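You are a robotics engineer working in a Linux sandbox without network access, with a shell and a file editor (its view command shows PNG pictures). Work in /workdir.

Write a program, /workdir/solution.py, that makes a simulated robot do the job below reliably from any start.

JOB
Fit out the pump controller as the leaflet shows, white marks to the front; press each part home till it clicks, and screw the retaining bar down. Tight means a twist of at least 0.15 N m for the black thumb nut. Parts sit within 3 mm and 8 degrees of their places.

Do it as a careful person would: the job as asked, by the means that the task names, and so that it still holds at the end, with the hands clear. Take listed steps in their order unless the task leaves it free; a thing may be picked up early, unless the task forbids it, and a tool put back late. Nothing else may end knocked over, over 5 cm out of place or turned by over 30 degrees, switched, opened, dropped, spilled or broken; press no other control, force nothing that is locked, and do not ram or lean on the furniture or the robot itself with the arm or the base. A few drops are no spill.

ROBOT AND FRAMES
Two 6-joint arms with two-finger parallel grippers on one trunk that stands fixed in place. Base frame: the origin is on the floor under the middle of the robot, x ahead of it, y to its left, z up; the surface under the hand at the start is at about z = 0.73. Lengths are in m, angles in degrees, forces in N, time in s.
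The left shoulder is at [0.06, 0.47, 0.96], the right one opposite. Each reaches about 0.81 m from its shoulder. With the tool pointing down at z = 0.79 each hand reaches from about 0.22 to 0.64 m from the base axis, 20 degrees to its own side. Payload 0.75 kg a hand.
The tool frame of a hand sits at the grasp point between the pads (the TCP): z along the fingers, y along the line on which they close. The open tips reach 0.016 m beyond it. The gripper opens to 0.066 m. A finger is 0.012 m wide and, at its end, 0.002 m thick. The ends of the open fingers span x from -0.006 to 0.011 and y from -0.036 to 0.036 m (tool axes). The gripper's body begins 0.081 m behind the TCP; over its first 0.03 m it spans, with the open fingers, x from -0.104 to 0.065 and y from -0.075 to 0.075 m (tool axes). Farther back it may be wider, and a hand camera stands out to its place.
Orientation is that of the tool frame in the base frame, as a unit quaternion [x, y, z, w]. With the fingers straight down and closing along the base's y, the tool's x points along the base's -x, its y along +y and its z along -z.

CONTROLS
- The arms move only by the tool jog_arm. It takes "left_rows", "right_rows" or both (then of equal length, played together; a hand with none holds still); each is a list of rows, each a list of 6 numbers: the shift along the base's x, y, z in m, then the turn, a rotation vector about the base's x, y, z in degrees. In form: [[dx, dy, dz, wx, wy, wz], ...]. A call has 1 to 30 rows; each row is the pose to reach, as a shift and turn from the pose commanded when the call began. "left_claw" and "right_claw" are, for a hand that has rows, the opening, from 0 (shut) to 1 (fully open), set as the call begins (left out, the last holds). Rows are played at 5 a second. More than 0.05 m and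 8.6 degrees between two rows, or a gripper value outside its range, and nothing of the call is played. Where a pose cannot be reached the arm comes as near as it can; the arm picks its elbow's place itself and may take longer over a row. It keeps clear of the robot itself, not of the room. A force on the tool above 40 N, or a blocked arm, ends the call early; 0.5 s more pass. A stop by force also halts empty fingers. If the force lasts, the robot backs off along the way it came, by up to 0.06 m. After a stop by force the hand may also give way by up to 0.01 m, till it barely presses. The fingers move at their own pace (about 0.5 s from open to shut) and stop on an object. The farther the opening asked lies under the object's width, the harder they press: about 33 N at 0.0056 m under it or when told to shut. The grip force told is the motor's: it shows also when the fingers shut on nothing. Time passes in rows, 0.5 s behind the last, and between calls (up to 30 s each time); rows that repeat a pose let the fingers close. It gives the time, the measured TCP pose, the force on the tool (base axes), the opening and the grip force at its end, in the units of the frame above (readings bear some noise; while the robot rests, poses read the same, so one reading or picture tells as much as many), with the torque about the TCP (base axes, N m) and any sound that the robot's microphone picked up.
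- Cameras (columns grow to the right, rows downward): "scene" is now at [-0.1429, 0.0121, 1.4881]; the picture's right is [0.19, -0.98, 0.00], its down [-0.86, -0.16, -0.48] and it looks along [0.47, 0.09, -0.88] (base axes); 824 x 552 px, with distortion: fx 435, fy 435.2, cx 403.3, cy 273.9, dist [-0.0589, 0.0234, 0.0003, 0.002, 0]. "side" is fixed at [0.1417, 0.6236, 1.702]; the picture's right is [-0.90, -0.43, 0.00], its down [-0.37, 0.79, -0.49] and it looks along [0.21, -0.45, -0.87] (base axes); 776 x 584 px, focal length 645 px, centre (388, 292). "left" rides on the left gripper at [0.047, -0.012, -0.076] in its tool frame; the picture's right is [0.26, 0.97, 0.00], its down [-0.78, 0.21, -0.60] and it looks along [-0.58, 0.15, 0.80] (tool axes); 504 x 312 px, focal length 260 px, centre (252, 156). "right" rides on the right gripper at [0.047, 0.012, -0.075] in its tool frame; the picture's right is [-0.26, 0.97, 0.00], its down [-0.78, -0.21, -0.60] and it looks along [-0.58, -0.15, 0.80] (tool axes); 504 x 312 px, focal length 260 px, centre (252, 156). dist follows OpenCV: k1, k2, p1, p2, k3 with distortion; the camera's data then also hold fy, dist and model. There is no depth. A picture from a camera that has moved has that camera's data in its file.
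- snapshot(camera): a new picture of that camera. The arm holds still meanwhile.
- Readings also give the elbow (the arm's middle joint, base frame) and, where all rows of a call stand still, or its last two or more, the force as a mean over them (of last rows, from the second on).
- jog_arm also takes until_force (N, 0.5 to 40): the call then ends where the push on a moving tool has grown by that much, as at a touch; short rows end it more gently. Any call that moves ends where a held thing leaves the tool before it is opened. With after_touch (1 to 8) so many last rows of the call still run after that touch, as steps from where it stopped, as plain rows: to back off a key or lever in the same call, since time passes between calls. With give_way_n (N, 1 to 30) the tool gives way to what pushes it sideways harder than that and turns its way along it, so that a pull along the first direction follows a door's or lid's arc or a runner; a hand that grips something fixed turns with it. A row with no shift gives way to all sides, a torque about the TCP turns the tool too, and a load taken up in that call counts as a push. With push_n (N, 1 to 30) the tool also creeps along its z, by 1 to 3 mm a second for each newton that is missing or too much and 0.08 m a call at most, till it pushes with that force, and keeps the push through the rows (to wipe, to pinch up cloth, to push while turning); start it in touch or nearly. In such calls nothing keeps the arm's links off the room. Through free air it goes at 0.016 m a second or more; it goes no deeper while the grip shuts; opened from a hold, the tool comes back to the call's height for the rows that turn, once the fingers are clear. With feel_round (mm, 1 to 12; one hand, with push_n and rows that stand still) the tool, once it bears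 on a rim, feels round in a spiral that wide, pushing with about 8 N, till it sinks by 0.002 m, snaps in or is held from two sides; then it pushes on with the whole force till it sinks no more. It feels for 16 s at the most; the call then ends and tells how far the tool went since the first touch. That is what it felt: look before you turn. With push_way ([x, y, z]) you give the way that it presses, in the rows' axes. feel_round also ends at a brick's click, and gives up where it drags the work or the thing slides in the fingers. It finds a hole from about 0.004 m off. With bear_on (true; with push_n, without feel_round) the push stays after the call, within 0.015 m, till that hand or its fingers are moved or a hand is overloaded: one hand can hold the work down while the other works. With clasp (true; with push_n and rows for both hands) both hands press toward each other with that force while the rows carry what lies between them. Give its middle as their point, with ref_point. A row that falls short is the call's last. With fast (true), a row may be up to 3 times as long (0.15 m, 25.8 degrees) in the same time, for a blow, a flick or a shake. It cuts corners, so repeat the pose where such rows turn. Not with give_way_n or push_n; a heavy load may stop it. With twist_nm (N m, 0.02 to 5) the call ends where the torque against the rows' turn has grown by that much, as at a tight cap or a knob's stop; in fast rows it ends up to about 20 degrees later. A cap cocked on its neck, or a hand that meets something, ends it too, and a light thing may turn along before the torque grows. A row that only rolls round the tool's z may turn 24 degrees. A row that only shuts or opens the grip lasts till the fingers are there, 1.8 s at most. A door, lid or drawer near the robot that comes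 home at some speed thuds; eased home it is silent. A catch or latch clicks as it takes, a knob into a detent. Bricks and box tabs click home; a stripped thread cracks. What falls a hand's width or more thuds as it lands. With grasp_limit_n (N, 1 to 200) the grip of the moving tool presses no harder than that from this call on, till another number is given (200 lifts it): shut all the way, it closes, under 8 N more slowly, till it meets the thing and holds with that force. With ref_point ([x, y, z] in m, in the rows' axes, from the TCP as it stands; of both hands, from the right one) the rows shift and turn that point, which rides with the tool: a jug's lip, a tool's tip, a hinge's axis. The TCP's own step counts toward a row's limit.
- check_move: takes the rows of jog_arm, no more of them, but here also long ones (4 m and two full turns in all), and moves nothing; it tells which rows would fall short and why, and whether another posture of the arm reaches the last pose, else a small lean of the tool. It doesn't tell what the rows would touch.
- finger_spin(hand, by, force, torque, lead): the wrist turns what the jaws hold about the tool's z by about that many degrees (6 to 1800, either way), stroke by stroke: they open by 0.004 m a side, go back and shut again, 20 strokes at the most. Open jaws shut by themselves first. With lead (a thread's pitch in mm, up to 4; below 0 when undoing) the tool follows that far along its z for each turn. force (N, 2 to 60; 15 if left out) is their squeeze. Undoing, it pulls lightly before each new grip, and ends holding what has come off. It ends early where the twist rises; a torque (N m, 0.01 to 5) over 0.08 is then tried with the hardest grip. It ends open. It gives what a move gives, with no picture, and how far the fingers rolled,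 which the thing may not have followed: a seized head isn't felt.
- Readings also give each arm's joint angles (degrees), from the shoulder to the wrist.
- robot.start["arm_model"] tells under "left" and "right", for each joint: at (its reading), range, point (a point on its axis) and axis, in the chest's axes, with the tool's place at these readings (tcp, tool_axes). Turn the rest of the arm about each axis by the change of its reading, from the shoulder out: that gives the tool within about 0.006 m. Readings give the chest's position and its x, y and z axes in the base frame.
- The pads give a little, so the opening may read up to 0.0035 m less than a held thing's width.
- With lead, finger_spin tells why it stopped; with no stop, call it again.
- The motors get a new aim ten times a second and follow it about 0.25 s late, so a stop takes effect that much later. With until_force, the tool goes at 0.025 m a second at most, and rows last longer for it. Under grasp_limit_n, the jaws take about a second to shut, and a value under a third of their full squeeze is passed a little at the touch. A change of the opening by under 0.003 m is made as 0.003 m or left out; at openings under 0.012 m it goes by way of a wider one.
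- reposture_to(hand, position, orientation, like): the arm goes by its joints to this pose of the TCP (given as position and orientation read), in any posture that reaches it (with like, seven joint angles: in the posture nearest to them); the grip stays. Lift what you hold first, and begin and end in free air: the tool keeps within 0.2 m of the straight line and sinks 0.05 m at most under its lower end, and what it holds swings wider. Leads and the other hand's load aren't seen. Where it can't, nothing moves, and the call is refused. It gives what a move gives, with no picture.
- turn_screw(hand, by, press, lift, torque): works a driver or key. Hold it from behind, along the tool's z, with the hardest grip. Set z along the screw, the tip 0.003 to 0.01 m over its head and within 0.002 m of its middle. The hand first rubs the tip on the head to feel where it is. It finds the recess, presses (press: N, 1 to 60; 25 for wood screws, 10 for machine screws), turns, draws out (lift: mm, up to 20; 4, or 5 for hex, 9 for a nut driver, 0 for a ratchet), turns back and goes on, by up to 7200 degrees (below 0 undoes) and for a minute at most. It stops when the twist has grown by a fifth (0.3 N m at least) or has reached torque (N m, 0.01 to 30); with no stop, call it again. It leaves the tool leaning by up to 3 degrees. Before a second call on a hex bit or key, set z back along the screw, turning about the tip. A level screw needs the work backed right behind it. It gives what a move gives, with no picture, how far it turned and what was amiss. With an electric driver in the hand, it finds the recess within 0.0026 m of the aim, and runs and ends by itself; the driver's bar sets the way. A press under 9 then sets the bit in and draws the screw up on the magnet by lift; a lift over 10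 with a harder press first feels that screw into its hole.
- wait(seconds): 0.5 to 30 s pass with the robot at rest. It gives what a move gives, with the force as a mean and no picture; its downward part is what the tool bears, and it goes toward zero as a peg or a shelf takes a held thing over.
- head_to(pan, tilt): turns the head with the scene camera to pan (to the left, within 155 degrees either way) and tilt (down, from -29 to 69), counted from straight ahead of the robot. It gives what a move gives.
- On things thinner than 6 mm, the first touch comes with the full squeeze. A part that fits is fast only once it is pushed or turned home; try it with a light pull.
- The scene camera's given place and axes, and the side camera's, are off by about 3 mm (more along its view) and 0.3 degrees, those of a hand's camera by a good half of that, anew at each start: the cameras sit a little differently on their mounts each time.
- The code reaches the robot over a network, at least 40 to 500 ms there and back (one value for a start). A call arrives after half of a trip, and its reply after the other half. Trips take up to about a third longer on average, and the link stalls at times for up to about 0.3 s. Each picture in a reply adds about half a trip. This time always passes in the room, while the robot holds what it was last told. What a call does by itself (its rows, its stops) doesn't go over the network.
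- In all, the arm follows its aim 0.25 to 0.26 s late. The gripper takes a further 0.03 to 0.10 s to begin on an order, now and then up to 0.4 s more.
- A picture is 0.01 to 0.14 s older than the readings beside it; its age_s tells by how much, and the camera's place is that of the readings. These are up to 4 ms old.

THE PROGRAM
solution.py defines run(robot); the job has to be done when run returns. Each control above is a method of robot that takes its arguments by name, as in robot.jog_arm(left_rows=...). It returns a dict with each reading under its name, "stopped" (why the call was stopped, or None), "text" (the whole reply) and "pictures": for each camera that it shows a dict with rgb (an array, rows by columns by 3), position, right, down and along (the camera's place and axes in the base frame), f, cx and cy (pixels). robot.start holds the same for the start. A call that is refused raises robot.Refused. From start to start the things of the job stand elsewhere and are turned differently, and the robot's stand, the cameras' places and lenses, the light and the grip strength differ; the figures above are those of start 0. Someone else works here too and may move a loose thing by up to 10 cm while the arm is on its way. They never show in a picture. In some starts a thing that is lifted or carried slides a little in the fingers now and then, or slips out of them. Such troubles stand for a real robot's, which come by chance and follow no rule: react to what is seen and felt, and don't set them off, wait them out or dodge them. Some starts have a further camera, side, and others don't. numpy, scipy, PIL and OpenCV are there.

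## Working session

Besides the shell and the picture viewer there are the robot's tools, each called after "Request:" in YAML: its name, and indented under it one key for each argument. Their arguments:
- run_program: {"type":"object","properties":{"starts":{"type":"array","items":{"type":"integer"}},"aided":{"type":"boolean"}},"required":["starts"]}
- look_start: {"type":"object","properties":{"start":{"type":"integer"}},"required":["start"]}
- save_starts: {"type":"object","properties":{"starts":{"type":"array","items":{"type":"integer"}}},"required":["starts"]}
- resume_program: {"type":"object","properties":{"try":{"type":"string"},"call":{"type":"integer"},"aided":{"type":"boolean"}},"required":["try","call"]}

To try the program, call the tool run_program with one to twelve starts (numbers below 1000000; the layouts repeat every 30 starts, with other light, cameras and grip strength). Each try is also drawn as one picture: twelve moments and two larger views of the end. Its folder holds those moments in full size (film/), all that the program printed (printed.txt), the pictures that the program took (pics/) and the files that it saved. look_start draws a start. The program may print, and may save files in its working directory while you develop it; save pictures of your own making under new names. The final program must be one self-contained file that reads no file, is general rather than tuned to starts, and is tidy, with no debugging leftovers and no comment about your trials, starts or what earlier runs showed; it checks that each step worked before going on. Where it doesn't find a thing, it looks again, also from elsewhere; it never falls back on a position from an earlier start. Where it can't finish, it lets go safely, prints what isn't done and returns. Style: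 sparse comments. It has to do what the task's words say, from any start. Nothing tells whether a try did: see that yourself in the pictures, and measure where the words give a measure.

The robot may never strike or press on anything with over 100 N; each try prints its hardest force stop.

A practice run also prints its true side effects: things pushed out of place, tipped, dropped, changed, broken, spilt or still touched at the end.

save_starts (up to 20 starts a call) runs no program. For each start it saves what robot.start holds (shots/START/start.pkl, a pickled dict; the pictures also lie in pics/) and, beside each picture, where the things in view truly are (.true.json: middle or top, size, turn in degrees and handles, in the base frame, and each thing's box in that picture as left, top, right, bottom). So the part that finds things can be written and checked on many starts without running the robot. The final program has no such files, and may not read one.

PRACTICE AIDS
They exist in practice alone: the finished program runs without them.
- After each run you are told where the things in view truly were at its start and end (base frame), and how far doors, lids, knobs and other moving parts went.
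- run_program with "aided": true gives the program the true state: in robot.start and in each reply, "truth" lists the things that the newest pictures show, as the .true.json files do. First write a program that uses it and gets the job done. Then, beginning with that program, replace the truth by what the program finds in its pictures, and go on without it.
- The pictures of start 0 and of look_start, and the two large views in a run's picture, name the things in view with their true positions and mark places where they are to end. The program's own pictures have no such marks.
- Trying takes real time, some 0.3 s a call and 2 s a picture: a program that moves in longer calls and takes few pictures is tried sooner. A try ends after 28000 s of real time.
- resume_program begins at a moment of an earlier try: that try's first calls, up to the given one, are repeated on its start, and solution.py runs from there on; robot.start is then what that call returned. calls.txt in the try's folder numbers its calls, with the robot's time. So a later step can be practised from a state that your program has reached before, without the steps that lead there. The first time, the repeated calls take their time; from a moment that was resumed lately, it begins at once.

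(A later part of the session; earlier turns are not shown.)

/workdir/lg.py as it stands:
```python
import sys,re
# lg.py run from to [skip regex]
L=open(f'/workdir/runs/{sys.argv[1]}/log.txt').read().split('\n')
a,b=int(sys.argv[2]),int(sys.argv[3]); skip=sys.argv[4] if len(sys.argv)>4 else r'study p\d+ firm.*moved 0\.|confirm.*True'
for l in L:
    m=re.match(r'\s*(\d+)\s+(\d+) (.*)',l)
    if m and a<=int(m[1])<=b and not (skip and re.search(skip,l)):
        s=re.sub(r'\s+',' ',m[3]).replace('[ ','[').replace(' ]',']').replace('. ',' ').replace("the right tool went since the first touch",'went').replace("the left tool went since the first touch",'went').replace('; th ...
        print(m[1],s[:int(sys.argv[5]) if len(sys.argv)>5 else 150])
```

```bash
cd /workdir && ls runs/050_start76 runs/050_start76/film; cat t5.py; cat x/dev.py; cat build.py
```

```text
runs/050_start76:
calls.txt
dev.pkl
film
film.png
log.txt
pics
printed.txt
solution.py

runs/050_start76/film:
00_0s.png
01_7s.png
02_43s.png
03_61s.png
04_94s.png
05_112s.png
06_150s.png
07_186s.png
08_244s.png
09_301s.png
10_354s.png
11_380s.png
from pv import *
import copy
def restore(s):
    b=Job.__new__(Job); b.base=s['base']; b.things=kit(); b.arms={}
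    b.frame=s['frame']; b.frame_doubt=s['frame_doubt']; 
    for t,v in zip(b.things,s['things']): vars(t).update(v)
    b.rebuild()
    for h,v in s['arms'].items():
        a=Arm.__new__(Arm); a.clicks=0; vars(a).update(v); a.sense=Sense.__new__(Sense); vars(a.sense).update(v['sense']); a.thing=None if v['thing'] is None else b.things[v['thing']]; b.arms[h]=a
    b.busy=b.arms.get(s['busy']); return b
def show(P,th):
    count,total,path,grips,it=P.report; H=len(P.holds); prev=th.pose; d=[]
    for (seat,T),g in zip(path,grips):
        h=P.holds[g%H]; tl=lambda A:-1 if A is None else np.arccos(-(A@h)[2,2])/DEG
        d.append('%s w%.0f c%.1f %.0f>%.0f(%s)'%('LR'[g//H],P.widths[g%H]/MM,P.costs[g%H],tl(prev),tl(T),'seat' if seat else '%d,%d %s'%(T[0,3]/MM,T[1,3]/MM,'up' if T[2,2]>.9 else 'ly'))); prev=T
    print(th.name,count,'%.1f'%total,' '.join(d))
if __name__=='__main__':
    R=load(sys.argv[1])
    for e in R['extra'][:1]:
        print(e[0]); b=restore(e[1]); th=b.things[e[2]]; print(th.pose,th.centre)
        P=Planner(b,th)
        first=P.rate(th.pose[None],True,50); print(np.isfinite(first).sum((0,2)))
        try: P.next_step()
        except Trouble as x: print(x)
        show(P,th)
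import sys, pickle, time, traceback, base64, zlib, copy
np.set_printoptions(suppress=True,linewidth=200,precision=2)
LIMIT=9000
class Enough(BaseException): pass
class Spy:
    def __init__(s, r): s.r=r; s.start=r.start; s.Refused=r.Refused; s.calls=[]; s.lastpic=None; s.n0=0; s.truth=r.start.get('truth')
    @property
    def n(s): return s.n0+len(s.calls)
    def __getattr__(s, n):
        def f(**k):
            if time.time()-D.t0>LIMIT: raise Enough()
            try: a=getattr(s.r,n)(**k)
            except s.r.Refused as e:
                s.calls.append((n,k,{'refused':str(e)})); log('REFUSED',n,str(e)[:150]); raise
            if n=='snapshot': s.lastpic=dict(a['pictures'][k['camera']],cam=k['camera'])
            if 'truth' in a: s.truth=a['truth']
            s.calls.append((n,k,{x:v for x,v in a.items() if x not in('pictures','truth')}))
            if a.get('stopped'): log('stopped',a['stopped'])
            return a
        return f
D=type('D',(),{})(); D.lines=[]; D.pics=[]; D.points={}; D.extra=[]
def log(*a):
    D.lines.append('%4d %4.0f '%(D.spy.n,time.time()-D.t0)+' '.join(('%.2f'%x if isinstance(x,(float,np.floating)) else str(x)) for x in a))
def tw(A,B): return np.round(unscrew(inv(A)@B)/np.r_[[MM]*3,[DEG]*3],1)
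def err(A,B): return np.round(np.r_[(B-A)[:3,3]/MM,turn_between(A,B)/DEG],1)
def state(b):
    return dict(n=D.spy.n,base=b.base,frame=b.frame,frame_doubt=b.frame_doubt,busy=b.busy and b.busy.hand,
      things=[{k:v for k,v in vars(t).items() if k not in('kind','stands','shunned')} for t in b.things],
      arms={h:dict({k:v for k,v in vars(a).items() if k not in('robot','sense','thing','reply')},sense=vars(a.sense),thing=a.thing and b.things.index(a.thing)) for h,a in b.arms.items()})
def checkpoint(b,tag):
    D.points[D.spy.n]=(tag,pickle.dumps(state(b))); log('## point',tag)
def restore(cls,spy,blob):
    s=pickle.loads(zlib.decompress(base64.b64decode(blob))); b=cls.__new__(cls); b.robot=spy; b.base=s['base']; b.things=kit(); b.arms={}; spy.n0=s['n']
    b.frame=s.get('frame',pose()); b.frame_doubt=s.get('frame_doubt',doubt([2,2,0],[0,0,.6])); 
    for t,v in zip(b.things,s['things']): vars(t).update(v)
    b.rebuild()
    for h,v in s['arms'].items():
        a=Arm.__new__(Arm); a.clicks=0; vars(a).update(v); a.robot=spy; a.sense=Sense.__new__(Sense); vars(a.sense).update(v['sense']); a.thing=None if v['thing'] is None else b.things[v['thing']]; a.reply=spy.start; b.arms[h]=a
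    b.busy=b.arms.get(s['busy']); return b
def wrap(cls,name,after):
    f=getattr(cls,name)
    def g(self,*a,**k):
        r=f(self,*a,**k); after(self,r,*a,**k); return r
    setattr(cls,name,g)
def keep(b,pic,arm=None):
    d=dict(D.spy.lastpic); d['rgb']=cv2.imencode('.jpg',np.ascontiguousarray(d['rgb'][...,2::-1]),[1,96,cv2.IMWRITE_JPEG_SAMPLING_FACTOR,cv2.IMWRITE_JPEG_SAMPLING_FACTOR_444])[1]
    D.pics.append(dict(d,n=D.spy.n,place=pic.place,spread=pic.spread,cast=pic.cast,mount=arm and arm.sense.mount,gap=arm and arm.gap,tag='',show=[],poses=[t.pose for t in b.things],base=b.base,frame=b.frame,done=[t.done for t in b.things]))
def a_look(b,pic,arm):
    keep(b,pic,arm); f=pic.fit
    if not pic.placed or f.surprise>12: log('  look p%d'%(len(D.pics)-1),pic.placed,f.score,f.length,f.surprise)
def a_confirm(b,ok,pic,t,*k):
    f=b.last_fit; D.pics[-1]['show'].append((b.things.index(t),f.on_board)); D.pics[-1]['tag']+=' conf'
    log('  confirm p%d'%(len(D.pics)-1),t.name,'ROUGH' if ok and t.rough else ok,f.score,f.colour,f.merit,np.round(apply(f.on_board,t.kind.centre)/MM,1),'up',f.on_board[2,:3].round(2))
def a_study(b,moved,arm,*k):
    f,l=b.both; D.pics[-1]['show'].append((b.things.index(arm.thing),D.pics[-1]['place']@b.last_fit.pose)); D.pics[-1]['tag']+=' study'
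    log('  study p%d'%(len(D.pics)-1),'firm' if b.last_fit is f else 'LOOSE' if b.last_fit is l else 'FLIPPED',f.score,f.surprise,l.score,'moved',moved,tw(f.pose,l.pose) if b.last_fit is l else '','gap %.1f'%(arm.gap/MM),tiperr(arm) if abs(tiperr(arm)[:3]).max()<90 else '')
def a_plan(p,r):
    count,total,path,grips,it=p.report; H=len(p.holds); prev=p.thing.pose; d=[]
    for (seat,T),g in zip(path,grips):
        h=p.holds[g%H]; tl=lambda A:-1 if A is None else np.arccos(-(A@h)[2,2])/DEG
        d.append('%s w%.0f c%.1f %.0f>%.0f(%s)'%('LR'[g//H],p.widths[g%H]/MM,p.costs[g%H],tl(prev),tl(T),'seat' if seat else '%d,%d %s'%(T[0,3]/MM,T[1,3]/MM,'up' if T[2,2]>.9 else 'ly'))); prev=T
    log('plan',p.thing.name,count,total,*d)
wrap(Bench,'look',a_look); wrap(Bench,'overview',lambda b,pic,*k:keep(b,pic)); wrap(Bench,'confirm',a_confirm); wrap(Handler,'study',a_study); wrap(Planner,'next_step',a_plan)
def said(arm): return [l for l in arm.reply['text'].split('\n') if not l.startswith(('time','left_','right_','chest','head','left j','right j','stops so'))]
def tiperr(arm):
    T=arm.tool@arm.grasp; tip=arm.thing.kind.tips.mean(0); seat=arm.thing.seat
    return np.round(np.r_[(apply(T,tip)-apply(seat,tip))/MM,turn_between(seat,T)/DEG],1)
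def a_rise(b,r,pic,t):
    D.pics[-1]['show'].append((b.things.index(t),pic.place@b.last_fit.pose)); D.pics[-1]['tag']+=' rise'
    log('  rise p%d'%(len(D.pics)-1),t.name,r and r/MM,b.last_fit.score,err(t.seat,pic.place@b.last_fit.pose))
wrap(Fitter,'bear',lambda b,r,arm,force:log('  bear',force,tiperr(arm),arm.force,said(arm) or ''))
wrap(Fitter,'line_up',lambda b,r,arm,*k,**kw:log(' lined',tiperr(arm)))
wrap(Fitter,'into_socket',lambda b,r,arm,o:log(' IN',r,tiperr(arm)))
wrap(Fitter,'into_slot',lambda b,r,arm,o:log(' IN',r,tiperr(arm)))
wrap(Finisher,'onto_studs',lambda b,r,arm,o:log(' IN',r,tiperr(arm),b.height(arm)/MM))
wrap(Fitter,'push',lambda b,r,arm:log(' pushed',arm.clicks,tiperr(arm)))
wrap(Fitter,'fetch',lambda b,r,t:checkpoint(b,'over '+t.name))
wrap(Fitter,'rise',a_rise)
wrap(Bench,'follow_frame',lambda b,r,pic:log('  frame',b.frame_fit.score,b.frame_fit.length,b.frame_fit.surprise,err(pose(),b.frame)[[0,1,5]],np.sqrt(b.frame_doubt[0,0])/MM))
wrap(Arm,'feel',lambda a,r,*k:log('  feel',tiperr(a),a.force,said(a)))
wrap(Fitter,'poke',lambda b,r,arm,*k:log('POKED',arm.clicks))
wrap(Handler,'pick',lambda b,r,arm,*k:log('picked',arm.thing is not None,arm.gap/MM,arm.grip))
wrap(Finisher,'best_stroke',lambda b,r,t:log('stroke',r[0].hand,np.arccos(-r[1][2,2])/DEG,r[2][0],r[2][-1]))
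def true_nut(b,nut):
    if not D.spy.truth: return None
    c=apply(inv(b.base)@nut.seat,[0,0,.007])
    L=[t for t in D.spy.truth if 'nut' in t['name']]
    return min(L,key=lambda t:norm(np.array(t['centre'])-c))['yaw'] if L else None
def a_take(b,r,arm,nut,T): D.g0=arm.gap; D.y0=true_nut(b,nut)
wrap(Finisher,'take_nut',a_take)
def a_turn(b,r,arm,nut,hold,run,*k,**o):
    if 'twist_nm' in o:
        e=err(nut.seat@pose(R=rot(Z,run[0])),arm.tool@inv(hold))
        log('  turned',o['twist_nm'],'STOP' if r else '-','hand %.0f'%(-e[5]%360),'' if D.y0 is None else 'nut %.0f'%((D.y0-true_nut(b,nut)+5)%360-5),'gap %.1f>%.1f'%(D.g0/MM,arm.gap/MM),'tz %.2f'%arm.torque[2],e[:3],arm.force,arm.grip,[s for s in said(arm) if 'heard' in s] or '')
wrap(Finisher,'turn',a_turn)
wrap(Job,'place',lambda b,r,t,a:t.placed and checkpoint(b,'released'))
wrap(Job,'install',lambda b,r,t:checkpoint(b,'done '+t.name))
wrap(Handler,'grip_deeper',lambda b,r,arm:log('DEEPER',tw(pose(),arm.grasp@arm.hold)))
def a_comb(b,r,t):
    m,T=b.combed
    if T is None: return log('COMB none')
    for d in D.pics[-4:]: d['show'].append((b.things.index(t),T)); d['tag']+=' comb'
    log('COMB p%d'%(len(D.pics)-1),t.name,m,np.round(t.last_seen/MM),np.round(apply(T,t.kind.centre)/MM,1),'up',T[2,:3].round(2))
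wrap(Bench,'comb',a_comb)
wrap(Job,'back_off',lambda b,r:log('BACK OFF',sys.exc_info()[1]))
_next=Planner.next_step
def next_step(p):
    try: return _next(p)
    except Trouble: D.extra.append(('plan',state(D.b),D.b.things.index(p.thing))); raise
Planner.next_step=next_step
BLOB=None
def begin(robot,cls):
    D.spy=Spy(robot); D.t0=time.time()
    if BLOB: D.b=restore(cls,D.spy,BLOB[min(BLOB,key=lambda k:norm(np.r_[robot.start['left_position'],robot.start['right_position']]-k))]); return D.b
    b=D.b=cls(D.spy); b.set_up(); log('set up',b.base[:3,3],[t.name for t in b.things if t.pose is None]); return b
_route=Arm.route
def route(a,T,room,gap):
    try: return _route(a,T,room,gap)
    except Trouble: log('NO ROUTE'); D.extra.append(('route',state(D.b),a.hand,T)); raise
Arm.route=route
def end():
    with contextlib.suppress(Exception): checkpoint(D.b,'end')
    open('log.txt','w').write('\n'.join(D.lines)+'\n')
    pickle.dump(dict(pics=D.pics,points=D.points,calls=D.spy.calls,n0=D.spy.n0,extra=D.extra),open('dev.pkl','wb'))
    print(D.spy.n,'calls',round(time.time()-D.t0),'s')
import sys
mods=open('/workdir/src/ORDER').read().split()
s=''.join(open(f'/workdir/src/{m}.py').read() for m in mods)
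HOOKS=[('        pic.fixed, pic.cast = self.fixed, colour_cast','        pic.fit = fit\n'),
('        if fit.score > .42 and fit.length > 250:\n','        self.frame_fit = fit\n'),
('        things = seen_from(pic.place, [(kind.model, fit.on_board)] + others)\n','        self.last_fit = fit\n'),
('        if merit > thing.sure - .2:\n','        self.combed = merit, T\n'),
('            if total < enough:\n','            self.report = count, total, [(p <= len(goals), P[p]) for p in rows], columns, 0\n'),
('        arm.grasp = arm.sense.mount @ fit.pose\n','        self.last_fit, self.both = fit, (firm, loose)\n'),
('        return max((fit.on_board - thing.seat)[2, 3], 0)','        self.last_fit = fit\n'),
('        self.clicks += any(',"        self.grip = told['grip_force']\n")]
if 'x/dev.py' in sys.argv:
    for anchor,line in HOOKS:
        assert s.count(anchor)==1,(anchor,s.count(anchor))
        s=s.replace(anchor,line+anchor)
for f in sys.argv[1:]: s+='\n\n'+open(f).read()
compile(s,'solution.py','exec')
open('/workdir/solution.py','w').write(s)
print(len(s.splitlines()),'lines')
```

```bash
cd /workdir && cat src/parts.py src/arm.py; cat x/full.py
```

```text
PAD_X, TIP = 3.8 * MM, 15.15 * MM
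UPRIGHT, ON_FRONT, ON_BACK, ON_LEFT, ON_RIGHT, ON_TOP = np.eye(3), rot(Y, -90), rot(Y, 90), rot(X, -90), rot(X, 90), rot(X, 180)


class Kind:
    """A part's shape in its seated axes, the faces it may rest on with their oddness, and the ways to grip it."""

    def __init__(self, solids, centre, faces, grips, depths, yaws=np.arange(0, 360, 15), lift=.03, spare=.011, seat_tilt=22, likenesses=(0,), leans=(0,),
                 entry=.0083, drop=0, racked=False, tips=((0, 0, -8.3),), flips=(X, Y, Z)):
        self.model, self.centre, self.faces, self.yaws = Model(solids), np.array(centre) * MM, faces, yaws
        self.lift, self.spare, self.seat_tilt = lift, spare, seat_tilt
        self.goals = np.array([pose(R=rot(Z, yaw) @ rot(Y, lean)) for yaw in likenesses for lean in leans])
        liking = np.array([3 if R is UPRIGHT else odd == 0 for R, odd in faces])
        self.liking = liking / liking.sum()
        self.skin = self.model.skin(6)
        self.top = Z * self.model.high[:, 2].max()
        self.radius = norm(self.skin - self.centre).max()
        self.flips = [pose(self.centre + .002 * Z, rot(axis, 180)) @ pose(-self.centre - .002 * Z) for axis in flips]
        self.highest = .011 if racked else entry - .001
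        self.grips, self.depths, self.entry, self.drop, self.racked, self.tips = grips, depths, entry, drop, racked, np.array(tips) * MM

    def holds(self):
        """Tool poses in the part's axes, with the width gripped and a cost for each."""
        poses, widths, costs = [], [], []
        for axis, point, width, cost in self.grips:
            side, angle, depth = grid([-1, 1], np.arange(0, 360, 5), np.arange(len(self.depths)))
            y, z = np.outer(side, axis), rot(axis, angle) @ (X if axis is Z else -Z)
            T = pose(np.array(point) * MM, np.stack([np.cross(y, z), y, z], -1))
            T = T @ pose(np.outer(np.array(self.depths)[depth] * MM - TIP, Z) - PAD_X * X)
            free = self.model.distance(apply(T, hand_points((width + 4) * MM)), MM).min(-1) > 0
            poses += [T[free]]
            widths += [width * MM] * free.sum()
            from_behind = self.racked * (T[free, 0, 0] > 0)  # the hand's camera then hardly sees how a card is tilted
            costs += [cost + (depth[free] / (len(self.depths) - 1)) ** 2 * 2.5 + 1.5 * from_behind]
        return np.concatenate(poses), np.array(widths), np.concatenate(costs)

    def aspects(self):
        """For many ways of looking at the part: the way, some points seen, their solids and their weights."""
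        aspects = []
        for way in unit(rng.normal(size=(500, 3))):
            eye = self.centre + .27 * way
            rays = unit(np.cross(way, rng.uniform(-1, 1, (4000, 3))) * self.radius - .27 * way)
            depth, solid, _ = self.model.cast(eye, rays)
            hits = np.flatnonzero(solid >= 0)
            odds = np.bincount(solid[hits])[solid[hits]] ** -.5
            some = rng.choice(hits, 90, p=odds / odds.sum())
            aspects.append((way, (eye + rays[some] * depth[some, None]).astype('f4'), solid[some], np.full(90, odds.sum() / 90)))
        return [np.array(column) for column in zip(*aspects)]

    def opening(self, width):
        return min(width + self.spare, OPEN)

    def resting(self, R, place):
        """Poses turned by R with the centre over a place and the lowest point at its height."""
        corners = (self.model.corners - self.centre) @ np.swapaxes(R, -1, -2)
        return pose(place - R @ self.centre - corners[..., 2:].min(-2) * Z, R)


def plug_kind(colour):
    solids = [box(-7.7, 7.7, -15.35, 15.35, 0, 17.6, colour), prism(keyed(0, 0, 4, 9, 12.05), -8.3, 0, colour),
              box(-8.2, -4.4, -14.7, 14.7, 11.4, 17.95, (215, 215, 215))]
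    solids += [prism(disc(2.1, y, 2.5, 6), 16.6, 18, (200, 200, 200)) for y in (-11.45, -3.8, 3.8, 11.45)]
    faces = [(ON_FRONT, 0), (UPRIGHT, .02), (ON_BACK, .04), (ON_TOP, .05), (ON_LEFT, .05), (ON_RIGHT, .05)]
    return Kind(solids, (0, 0, 7.5), faces, [(Y, (0, 0, 9.5), 31, 0), (X, (0, 0, 9.5), 16, .5), (Z, (0, 0, 4.8), 26, 6)], (7, 5, 3))


def card_kind(colour):
    solids = [box(-50, 50, -.9, .9, 8, 88, (35, 80, 50)), box(-36, 20, -.9, .9, 0, 8, (150, 120, 40), weight=.5),
              box(-30, 21.8, -6.8, 6.8, 84.5, 105.8, colour), box(-30.4, -20.8, -7.4, 7.4, 92.2, 106.8, WHITE)]
    grips = [(Y, (x, 0, 96), 14, cost) for x, cost in ((-4, 0), (-13, .5), (9, .5))] + [(X, (-4.4, 0, 99), 52, 6)]
    return Kind(solids, (-1, 0, 58), [(rot(X, 86.2), 0), (rot(X, -86.2), 0)], grips, (9, 6), lift=.075, entry=.0537, racked=True,
                tips=[(-50, 0, 8), (50, 0, 8)], flips=[Z])


AMBER, STEEL = (185, 135, 60), (185, 185, 190)
RELAY = Kind([box(-10.2, 10.2, -13.75, 13.75, 5.1, 34.6, AMBER), box(-10.35, 10.35, -13.9, 13.9, 0, 5.1, BLACK),
              prism(keyed(0, 0, 6.1, 7, 10.1), -8.2, 0, METAL), box(-10.6, -5, -8, 8, 29, 35.2, WHITE, weight=.5)], (0, 0, 15),
             [(ON_FRONT, 0), (UPRIGHT, .02), (ON_BACK, .04), (ON_TOP, .05), (ON_LEFT, .05), (ON_RIGHT, .05)],
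             [(Y, (0, 0, 18), 28, 0), (X, (0, 0, 18), 21, .5), (Z, (0, 0, 13.2), 43, 6)], (8, 5.5, 3))
FINS = [box(-19.1, 28.2, y - 1, y + 1, *z, colour, weight) for y in np.linspace(-18.25, 18.25, 7)
        for z, colour, weight in (((44.5, 54.75), (140, 140, 145), .08), ((54.75, 54.85), (210, 210, 212), .25))]
SUPPLY = Kind([box(-28.75, 28.75, -19.5, 19.5, 0, 44.5, STEEL), prism(keyed(0, 0, 20, 9, 12), -8.2, 0, BLACK),
               box(-29.5, -20.9, -12.2, 12.2, 29.9, 45.2, WHITE, weight=.7)] + FINS, (0, 0, 24),
              [(ON_LEFT, 0), (UPRIGHT, .02), (ON_RIGHT, .02), (ON_FRONT, .05), (ON_BACK, .05), (ON_TOP, .05)],
              [(Y, (0, 0, 25), 40, 0), (X, (0, 0, 25), 58, 1)] + [(X, (0, y, z), 58, 5) for y in (-9, 9) for z in (13, 37)]
              + [(Z, (x, y, 27.4), 55, 7) for x in (-12, 0, 15) for y in (-18.5, 18.5)], (10, 6, 3))
BAR = Kind([box(-9, 9, -102, 102, 0, 8, (215, 215, 220))] + [prism(disc(0, y, 3.2, 8), -.05, 8.05, BLACK) for y in (-92, 92)], (0, 0, 4),
           [(UPRIGHT, 0), (ON_FRONT, .05)], [(X, (0, y, 4), 18, (y / 30) ** 2) for y in range(-96, 97, 16)], (4.5, 3), np.arange(0, 180, 5),
           spare=.005, seat_tilt=40, likenesses=(0, 180), leans=(0, -3, 3, -6, 6), entry=.02, drop=.006,
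           tips=[(0, -92, 0), (0, 92, 0)], flips=())
NUT = Kind([prism(disc(0, 0, 11.3, 20), 0, 13.7, (55, 55, 58)), prism(disc(0, 0, 2.7, 8), -.05, 13.75, (10, 10, 10))], (0, 0, 7),
           [(UPRIGHT, 0)] + [(rot(Z, a) @ ON_FRONT, .05) for a in range(0, 180, 15)],
           [(rot(Z, a) @ Y, (0, 0, 8), 23, 0) for a in range(0, 180, 15)], (5, 3), np.zeros(1), spare=.009, seat_tilt=25, entry=.012, drop=.004, tips=[(0, 0, 0)], flips=())


class Thing:
    """A part, where it belongs and what is known of where it is."""

    def __init__(self, name, kind, look, seat, stands=()):
        self.name, self.kind, self.look, self.seat, self.stands = name, kind, look, pose(np.array(seat) * MM), stands
        self.pose, self.rough, self.merit, self.votes = None, True, 0, np.zeros(1 + len(kind.flips))
        self.last_seen, self.ruled_out, self.stops, self.shunned, self.doubts = None, [], [], [], 0
        self.sure = .95 if look == 'grey' else .75  # plain grey is easily mistaken, so its fit has to be better
        self.lean, self.drift, self.placed, self.caught, self.done = pose(), 0, False, False, False

    @property
    def centre(self):
        return apply(self.pose, self.kind.centre)


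def kit():
    """The parts in the order of the leaflet."""
    rack = [pose(np.array([25, y, 0]) * MM, rot(Z, yaw)) for y in RACK_Y for yaw in (0, 180)]
    return ([Thing(name + ' plug', plug_kind(colour), name, (-55, y, RIM)) for (name, colour), y in zip(PLUGS.items(), (-75, -135))]
            + [Thing(name + ' relay', RELAY, 'amber', (x, -142, RIM)) for name, x in (('rear', 52.2), ('front', 0))]
            + [Thing('supply module', SUPPLY, 'steel', (28.1, -80, RIM))]
            + [Thing(name + ' card', card_kind(colour), 'card', (0, SLOT_Y[name], 26), rack) for name, colour in CARDS.items()]
            + [Thing('retaining bar', BAR, 'bar', (38, 64, POST_TOP), [pose([-.105, .31, .0118])])]
            + [Thing(name + ' thumb nut', NUT, 'black', (x, y, POST_TOP + 8)) for name, (x, y) in zip(('left', 'right'), POSTS)])


def finger_model(gap):
    blade = [(x, y, 15.15) for x in (-1.07, 8.74) for y in (-.19, 1.54)] + [(25, 4.1, -42), (20.7, 25, -42), (-25.9, 6.54, -55), (-25.9, 20, -55)]
    root = [(x, y, z) for x, z in disc(24.6, -46.8, 5, 8) for y in (6.1, 25.3)] + [(x, y, -78) for x in (17.5, -10) for y in (4.5, 22.5)]
    return Model([Solid([(x, side * (gap / MM / 2 + y), z) for x, y, z in corners], BLACK, weight)
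                  for side in (-1, 1) for corners, weight in ((blade, 1), (root, 0))])


class FingerOutline(Outline):
    """The fingers are darker than whatever lies behind them."""

    def __init__(self, pic, things):
        super().__init__(pic, things)
        self.step[:] = np.where(np.isfinite(trace(things, pic.rays(self.px + self.across))[0]), -80, 80)[:, None]
        self.weights = self.weights * ~self.crease


OPEN = .066
FINGER = Model(finger_model(0).solids[2:]).skin(7)
FINGER = np.vstack([FINGER[FINGER[:, 2] < .008], np.c_[tuple(grid([-2, 2, 6, 10], [0, 2.5], [9, 13, 16]))] * MM])
PALM_BOXES = [box(-22, 22, -75, 75, -105, -81, BLACK), box(-104, -22, -23, 23, -132, -94, BLACK), box(22, 65, -22, 22, -100, -72, BLACK)]
PALM = Model(PALM_BOXES).skin(16)
EDGES = [np.vstack([model.corners, model.points]) for model in (Model(finger_model(0).solids[2:3], 9), Model(PALM_BOXES, 30))]


def hand_points(gap, finger=FINGER, palm=PALM):
    finger = finger + Y * gap / 2
    return np.vstack([finger, finger * [1, -1, 1], palm])


class Room:
    """Things to keep clear of, as (model, pose) pairs."""

    def __init__(self, things):
        self.things = things

    def clearance(self, points, within=.02):
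        """The least distance of each set of points from the things."""
        least = np.full(points.shape[:-2], within)
        low, high = points.reshape(-1, 3).min(0) - within, points.reshape(-1, 3).max(0) + within
        for model, T in self.things:
            corners = apply(T, model.corners)
            if np.all(corners.min(0) < high) and np.all(corners.max(0) > low):
                least = np.minimum(least, model.distance(apply(inv(T), points), within).min(-1))
        return least

    def reliefs(self):
        """Heights in cells of 1 mm, with every thing widened by 1, 5 and 40 mm."""
        top = np.full((1200, 1600), -.01, 'f4')
        for c in sorted((apply(T, s.corners * MM) for model, T in self.things for s in model.solids), key=lambda c: c[:, 2].max()):
            cv2.fillConvexPoly(top, cv2.convexHull(np.rint(c[:, 1::-1] / MM + [800, 600]).astype('i4')), float(c[:, 2].max()))
        return [cv2.dilate(top, np.ones((2 * k + 1,) * 2)) for k in (1, 4, 40)]

    def headroom(self, points, *reliefs):
        """How far each set of points stays above some of the reliefs."""
        i, j = (np.clip(points[..., k] * 1000 + (middle + .5), 0, 2 * middle - 1).astype('i4') for k, middle in enumerate((600, 800)))
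        return [(points[..., 2] - self.reliefs[k].take(i * 1600 + j)).min(-1) for k in reliefs]


class Sense:
    """Learns where an arm truly is, on the board, from pictures taken with its camera."""
    OFFSET = (np.array([2, 2, 2, 3.5, 3, 3.5]) * DEG) ** 2
    LOCAL = (np.array([.1, .15, .15, .25, .25, .25]) * DEG) ** 2
    PLAY = (np.array([.03, .04, .04, .08, .08, .08]) * DEG) ** 2
    STAND, MOUNT = doubt(4, [.1, .1, .3]), doubt(.4, .2)

    def __init__(self, hand, base, mount):
        self.hand, self.told_base, self.told_mount = hand, base, mount
        self.base, self.mount = base, mount
        self.seen, self.pulls, self.stand_error, self.mount_error = [], np.zeros((0, 6)), np.zeros(6), np.zeros(6)

    def likeness(self, q):
        """The covariance of each joint's error at q with that at the postures seen."""
        known = np.reshape([s[0] for s in self.seen], (-1, 6))
        apart = norm((q[..., None, :] - known) / (np.array([25, 20, 25, 40, 30, 70]) * DEG))[..., None]
        return self.OFFSET + self.LOCAL * (1 + 1.7 * apart) * np.exp(-1.7 * apart)

    def error(self, q):
        return (self.likeness(q) * self.pulls).sum(-2) if len(self.pulls) else np.zeros(q.shape)

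    def tool(self, q):
        return self.base @ chain(self.hand, q + self.error(q))[2]

    def joints(self, T):
        true = solve(self.hand, inv(self.base) @ T, 12)
        return true - self.error(true - self.pulls.sum(0) * self.OFFSET)

    def rates(self, q):
        points, axes, T = chain(self.hand, q + self.error(q))
        return adjoint(self.base) @ np.vstack([np.cross(points, axes).T, axes.T]), adjoint(self.base @ T @ self.mount)

    def kinship(self, S, A, likeness):
        return (np.einsum('aj,nj,nbj->anb', S, likeness, self.S) + np.einsum('aj,nbj->anb', A @ self.MOUNT, self.A) + self.STAND[:, None]).reshape(6, -1)

    def spread(self, q):
        """The covariance of the camera's pose, as a twist in the board's axes."""
        S, A = self.rates(q)
        spread = S * (self.OFFSET + self.LOCAL + self.PLAY) @ S.T + A @ self.MOUNT @ A.T + self.STAND
        if self.seen:
            k = self.kinship(S, A, self.likeness(q))
            spread = spread - k @ np.linalg.solve(self.gram, k.T)
        return (spread + spread.T) / 2

    def learn(self, q, camera, noise):
        self.pulls = np.vstack([self.pulls, np.zeros(6)])
        self.seen.append((q, camera, noise))
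        if len(self.seen) > 70:
            oldest = int(np.argmin([min(norm(a[0] - b[0]) for b in self.seen[i + 1:]) for i, a in enumerate(self.seen[:-1])]))
            self.pulls[-1] = self.pulls[oldest]
            self.pulls = np.delete(self.pulls, oldest, 0)
            del self.seen[oldest]
        for _ in range(3 if len(self.seen) < 5 else 1):
            self.S, self.A = map(np.array, zip(*(self.rates(s[0]) for s in self.seen)))
            self.gram, misses = np.vstack([self.kinship(S, A, self.likeness(s[0])) for S, A, s in zip(self.S, self.A, self.seen)]), []
            for i, ((at, place, noise), S, A) in enumerate(zip(self.seen, self.S, self.A)):
                self.gram[6 * i:6 * i + 6, 6 * i:6 * i + 6] += noise + S * self.PLAY @ S.T
                misses.append(unscrew(place @ inv(self.tool(at) @ self.mount)) + S @ self.error(at) + A @ self.mount_error + self.stand_error)
            pulls = np.linalg.solve(self.gram, np.ravel(misses)).reshape(-1, 6)
            self.pulls = np.einsum('naj,na->nj', self.S, pulls)
            self.stand_error, self.mount_error = self.STAND @ pulls.sum(0), self.MOUNT @ np.einsum('naj,na->j', self.A, pulls)
            self.base, self.mount = screw(self.stand_error) @ self.told_base, self.told_mount @ screw(self.mount_error)


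class Arm:
    """Moves one arm to true poses on the board, making up for the sag and the friction of its joints."""
    SAG, FRICTION, DRAG = np.array([[0, 2.29, 1.73, 7.9, 4.8, 0], [.07, .04, .39, .1, .15, .13], [0, 1.55, 0, 2.8, 0, 0]]) * DEG
    STIFFNESS = np.array([1.8, 4.8, 5, .7, 2, .15]) / DEG
    LAG_DOUBT = np.array([[.03, .12, .15, .08, .1, .05], [.04, .12, .1, .05, .06, .05]]).T[..., None] ** 2 * np.eye(2)

    def __init__(self, robot, hand):
        self.robot, self.hand = robot, hand
        self.clicks = 0
        self.read(robot.start)
        self.lag, self.lag_spread = np.zeros((6, 2)), self.LAG_DOUBT.copy()
        self.aim = self.aim_for(self.q, 0)
        self.thing, self.hold, self.grasp, self.width = None, None, None, 0
        pic = Picture(robot.start['pictures'][hand])
        self.told_mount = inv(chain(hand, self.q)[2]) @ pic.told
        fit = Fit(pic, [(finger_model(self.gap), inv(self.told_mount))], doubt(1.5, .1), spans=(12, 8, 5, 3, 2), edges_of=FingerOutline)
        self.sense = Sense(hand, pose(), inv(fit.pose))

    def read(self, reply):
        self.reply, told = reply, {key[len(self.hand) + 1:]: value for key, value in reply.items() if key.startswith(self.hand)}
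        self.gap, self.force, self.torque = told['finger_gap'], np.array(told['force']), np.array(told['ft_torque'])
        self.clicks += any(line.startswith('heard') and ('snap' in line or 'click' in line) for line in reply.get('text', '').splitlines())
        q = np.delete(told['joint angles'], 2) * DEG * SIGN[self.hand]
        T, read = chain(self.hand, q)[2], pose(told['position'], Rotation.from_quat(told['orientation']).as_matrix())
        weights = 1 / np.r_[[.1 * MM] * 3, [.07 * DEG] * 3, [.04 * DEG] * 6]
        miss = np.r_[(read - T)[:3, 3], turn_between(T, read), np.zeros(6)]
        self.q = q + np.linalg.lstsq(np.vstack([jacobian(self.hand, q), np.eye(6)]) * weights[:, None], miss * weights, rcond=None)[0]

    @property
    def tool(self):
        return self.sense.tool(self.q)

    @property
    def load(self):
        return apply(self.grasp, self.thing.kind.skin) if self.thing else ()

    def slack(self, T):
        """How far (degrees) the joints stay inside their ranges at these poses."""
        true = solve(self.hand, inv(self.sense.base) @ T)
        q = true - self.sense.pulls.sum(0) * self.sense.OFFSET
        return np.minimum(np.minimum(q - LOWEST, HIGHEST - q).min(-1), true[..., 2] - LOWEST[2]) / DEG

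    def clearance(self, T, room, gap=None, load=(), within=.02):
        """The least distance of hand, forearm and load from the room at these tool poses."""
        points = np.vstack([hand_points(self.gap if gap is None else gap), np.reshape(load, (-1, 3))])
        joints = apply(self.sense.base, chain(self.hand, solve(self.hand, inv(self.sense.base) @ T))[0])
        forearm = joints[..., 3:4, :] + np.linspace(0, 1, 7)[:, None] * (joints[..., 2:3, :] - joints[..., 3:4, :])
        links = np.concatenate([apply(T, np.outer([-.13, -.165], Z)), forearm], -2)
        return np.minimum(room.clearance(apply(T, points), within), room.clearance(links, within + .042) - .042)

    def play(self, aims, claw=None, **options):
        """Sends joint aims as rows; tells why the arm stopped, if it did."""
        if claw is not None:
            options[self.hand + '_claw'] = float(np.clip(claw / OPEN, 0, 1))
        way = np.array([self.aim] + list(aims))
        shift, angle = gap_between(chain(self.hand, way[:-1])[2], chain(self.hand, way[1:])[2])
        aims = np.vstack([np.linspace(a, b, int(parts) + 2)[1:] for a, b, parts in zip(way, way[1:], np.maximum(shift / 46, angle / 8.1))])
        for first in range(0, len(aims), 30):
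            some = aims[first:first + 30]
            A, T = chain(self.hand, self.aim)[2], chain(self.hand, some)[2]
            rows = np.c_[(T - A)[:, :3, 3], turn_between(A, T) / DEG].round(6).tolist()
            self.read(self.robot.jog_arm(**{self.hand + '_rows': rows}, **options))
            self.aim = self.q.copy() if self.reply['stopped'] else some[-1]
            self.mind_load()
            if self.reply['stopped']:
                return self.reply['stopped']
            if 'out of reach' in self.reply['text']:
                with contextlib.suppress(self.robot.Refused):
                    self.reposture(self.aim_for(self.q, 0))
                return 'out of reach'

    def spaced(self, way, step, turn):
        """Postures along a way of postures, no farther apart than step (mm) and turn (degrees)."""
        share = np.linspace(0, len(way) - 1, 30 * len(way))
        fine = np.stack([np.interp(share, np.arange(len(way)), joint) for joint in np.transpose(way)], -1)
        T = chain(self.hand, fine)[2]
        shift, angle = gap_between(T[:-1], T[1:])
        length = np.r_[0, np.cumsum(np.maximum(np.maximum(shift / step, angle / turn), np.abs(np.diff(fine, axis=0)).max(1) / DEG / turn / 1.3))]
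        return np.stack([np.interp(np.linspace(0, length[-1], int(length[-1]) + 2), length, joint) for joint in fine.T], -1)

    def aim_for(self, q, sides):
        """The aim that brings each joint to q when it comes there upward (1) or downward (-1)."""
        points, axes, T = chain(self.hand, q)
        lever = np.cross(axes, .3 * T[:3, 3] + .7 * points[3] - points)[:, 2]
        return q + self.SAG * lever + self.lag[:, 0] + sides * (self.FRICTION + self.DRAG * np.abs(lever) + self.lag[:, 1])

    def learn_lag(self, sides, gone, noise):
        self.lag_spread += (self.LAG_DOUBT - self.lag_spread) * min(.03 + gone, .6)
        miss = self.aim - self.aim_for(self.q, sides)
        if np.abs(miss).max() < .8 * DEG:
            h = np.c_[np.ones(6), sides] * np.abs(sides)[:, None]
            gain = np.einsum('jab,jb->ja', self.lag_spread, h)
            gain /= (gain * h).sum(1, keepdims=True) + noise ** 2
            limit = 3 * DEG * np.sqrt(self.LAG_DOUBT.sum(-1))
            self.lag = np.clip(self.lag + gain * miss[:, None], -limit, limit)
            self.lag_spread -= np.einsum('ja,jb,jbc->jac', gain, h, self.lag_spread)

    def follow(self, way, step=35, turn=7, rest=1, **options):
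        """Goes along a way of postures."""
        way = self.spaced([self.q] + list(way), step, turn)
        aims, gone = [], np.zeros(6)
        for change, q in zip(np.diff(way, axis=0), way[1:]):
            gone = np.where(change * gone > 0, gone, 0) + change
            aims.append(self.aim_for(q, np.sign(gone) * (np.abs(gone) > .04 * DEG)))
        stopped = self.play(aims + aims[-1:] * rest, **options)
        if not stopped:
            self.learn_lag(np.sign(gone) * (np.abs(gone) > .3 * DEG), norm(way[-1] - way[0]), .2)
        return stopped

    def reposture(self, aim):
        """Goes to a joint aim in free air, more exactly than by rows."""
        T = chain(self.hand, aim)[2]
        self.read(self.robot.reposture_to(hand=self.hand, position=T[:3, 3].tolist(), orientation=Rotation.from_matrix(T[:3, :3]).as_quat().tolist(),
                                          like=np.insert(aim * SIGN[self.hand] / DEG, 2, 0).tolist()))
        self.aim = aim
        self.mind_load()

    def mind_load(self):
        thing = self.thing
        if thing and (self.gap < self.width - 7 * MM or 'left the tool' in (self.reply['stopped'] or '')):
            self.thing, thing.last_seen = None, apply(self.tool @ self.grasp, thing.kind.centre) * [1, 1, 0]
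            raise Lost()

    def settle(self, T, within=1., tries=4, points=np.zeros((1, 3))):
        """Corrects the pose in free air until some points of the tool are off by less than `within` mm; height counts less."""
        for left in range(tries, -1, -1):
            off = norm((apply(self.tool, points) - apply(T, points)) * [1, 1, .4]).max() / MM
            if not left or (off < within and gap_between(self.tool, T)[1] < .25 + .3 * within):
                return off
            goal = self.sense.joints(T)
            sides = np.sign(goal - self.q) * (np.abs(goal - self.q) > .025 * DEG)
            try:
                self.reposture(self.aim_for(goal, sides))
                self.learn_lag(sides, 0, .06)
            except self.robot.Refused:
                self.follow([goal], step=8, turn=3)

    def glide(self, T, step=8, turn=4, **options):
        """Moves the tool in a straight line."""
        shift, angle = gap_between(self.tool, T)
        return self.follow(self.sense.joints(between(self.tool, T, np.linspace(0, 1, int(shift / 10 + angle / 5) + 2)[1:])), step, turn, **options)

    def lower(self, T, height):
        """Goes down slowly to a height over a pose; tells whether nothing was in the way."""
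        return not self.glide(shifted(T, Z * height), step=2.5) and (self.tool - T)[2, 3] < max(height, 0) + .0045

    def bear(self, T, force, point):
        """Makes for a pose and presses straight down there with a point of the tool."""
        wanted = np.r_[Z, np.cross(self.tool[:3, :3] @ point, Z)] * force
        strain = jacobian(self.hand, self.q).T @ (np.r_[self.force, self.torque] - wanted) / self.STIFFNESS
        aim = self.aim + self.sense.joints(T) - self.q + strain
        return self.play(list(self.spaced([self.aim, aim], 5, 2)[1:]) + [aim] * 2)

    def feel(self, reach, force):
        """Feels round for an opening under the held thing."""
        self.play([self.aim] * 3, push_n=force, push_way=[0, 0, -1], feel_round=reach)
        self.take_aim()

    def take_aim(self):
        """Reckons the aim from the strain on the joints, after the robot has moved it by itself."""
        self.aim = self.aim_for(self.q, 0) - jacobian(self.hand, self.q).T @ np.r_[self.force, self.torque] / self.STIFFNESS

    def route(self, T, room, gap):
        """A way of postures to T that keeps clear of the room."""
        ends = np.array([self.q, self.sense.joints(T)])
        poses = self.sense.tool(ends)
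        room_at_ends = self.clearance(poses, room, gap, self.load)

        def passable(way, margin):
            at = self.sense.tool(self.spaced(way, 12, 4))
            gone = np.array([gap_between(at, end)[0] for end in poses]) * MM
            needed = np.minimum((room_at_ends[:, None] - 1.5 * MM + 10 * margin * gone).min(0), margin)
            return np.all(self.clearance(at, room, gap, self.load) >= needed) and self.slack(at).min() > min(self.slack(poses).min(), 0) - 3

        def raised(q, height):
            T = shifted(self.sense.tool(q), Z * height)
            return self.sense.joints(T) if self.slack(T) > 0 else q - np.array([0, 2.5, -1, 0, 1.5, 0]) * height

        ways = [[ends[0], raised(ends[0], a), raised(ends[1], b), ends[1]] for a, b in sorted(zip(*grid(*[[0, .03, .07, .12, .18]] * 2)), key=sum)]
        for _ in range(100):
            lifted = [self.sense.joints(shifted(T, rng.uniform(0, .1) * Z - rng.uniform(0, .05) * T[:3, 2])) for T in poses]
            via = np.clip(raised(ends.mean(0), .1) + rng.normal(size=6) * np.array([15, 15, 15, 20, 20, 30]) * DEG, LOWEST, HIGHEST)
            ways.append([ends[0], lifted[0], via, lifted[1], ends[1]])
        for margin, way in itertools.product((.015, .006), ways if room_at_ends[1] > 0 else []):
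            if passable(way, margin):
                return way[1:]
        raise Trouble('no free way for the %s arm' % self.hand)

    def travel(self, T, room, gap=None):
        if self.follow(self.route(T, room, gap), claw=gap):
            raise Trouble('the %s arm was stopped on its way' % self.hand)

    def claw(self, gap, **options):
        self.play([self.aim], claw=gap, **options)

    def snap(self):
        """A picture with the camera's pose on the board, as far as it is known; the fingers are masked."""
        pic = Picture(self.robot.snapshot(camera=self.hand)['pictures'][self.hand])
        self.q = solve(self.hand, pic.told @ inv(self.told_mount))
        pic.hidden = pic.cover(finger_model(self.gap), inv(self.sense.mount), 4)
        pic.place, pic.spread = self.tool @ self.sense.mount, self.sense.spread(self.q)
        return pic
def run(robot):
    b=None
    try:
        b=begin(robot,Job)
        if not BLOB:
            for t in sorted(b.things,key=lambda t:t.sure):
                if not t.stands:
                    with contextlib.suppress(Trouble): b.find(t)
            checkpoint(b,'surveyed')
        for t in b.things:
            if not t.done: b.install(t)
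    except Trouble as e: log('FAILED',e)
    except Enough: log('FAILED time')
    except Exception: log('CRASH',traceback.format_exc()[-700:].replace('\n','|'))
    try: b.clear_hands()
    except Enough: pass
    except Trouble as e: log('FAILED',e)
    except Exception: log('CRASH',traceback.format_exc()[-700:].replace('\n','|'))
    end(); print('not done',[t.name for t in b.things if not t.done][:1])
```

View /workdir/runs/050_start76/film.png

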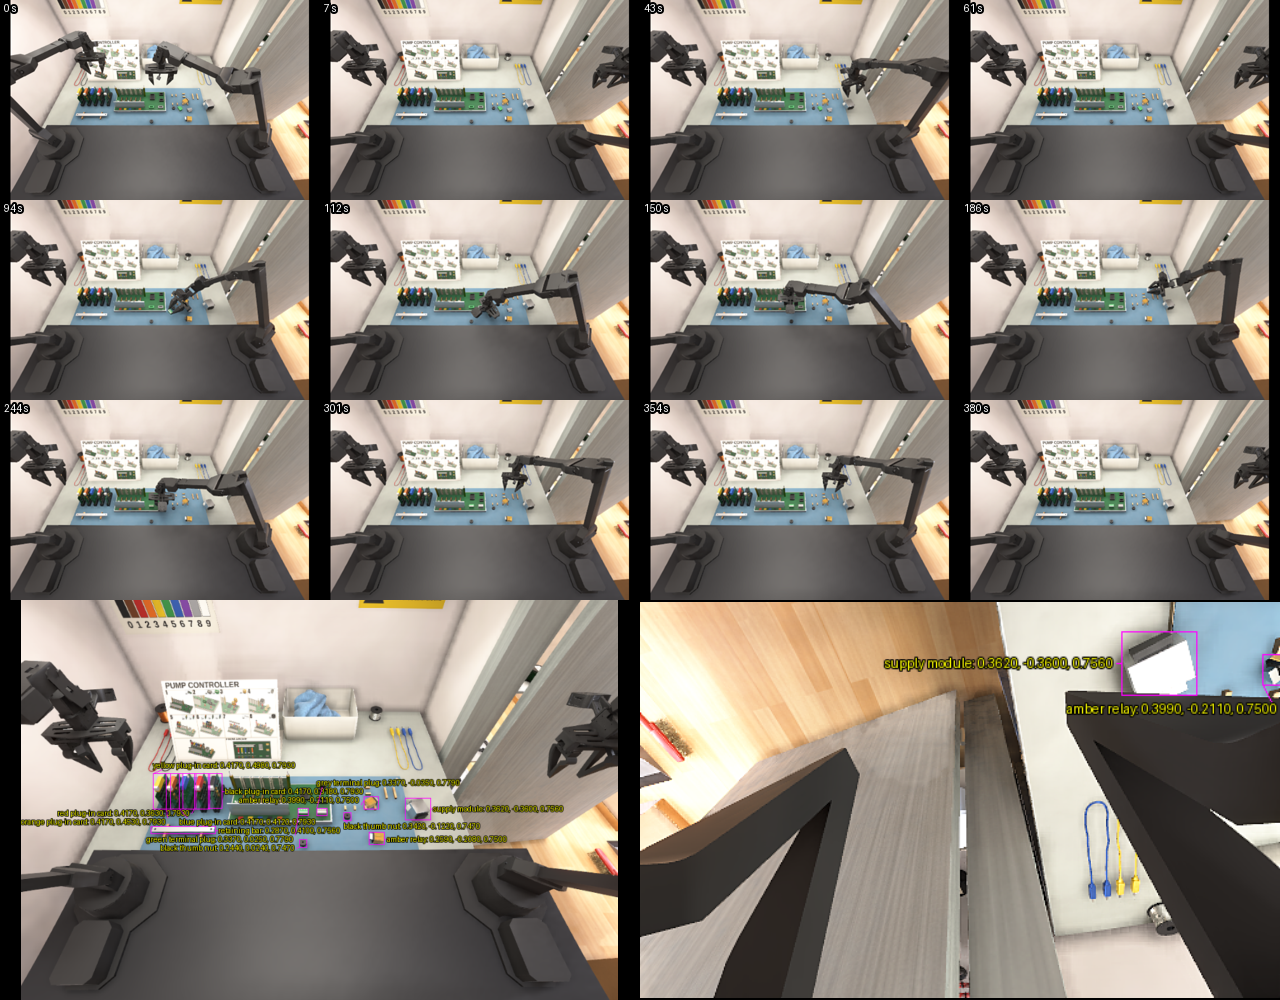

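```bash
cd /workdir && python lg.py 050_start76 0 60 2>&1 | cut -c1-200 | grep -i -E "relay|plan|set up|frame" | head -30
```

```text
5 set up [-0.4 -0.11 -0.74] ['grey plug']
25 plan green plug 1200 11.82 R w31 c0.6 35>55(-101,-193 up) R w31 c0.0 5>5(seat)
33 plan green plug 1200 8.14 R w31 c0.0 -1>55(-101,-193 up) R w31 c0.0 5>5(seat)
40 plan green plug 0 1.38 R w31 c0.0 5>5(seat)
47 plan green plug 0 2.32 R w31 c0.0 -1>5(seat)
```

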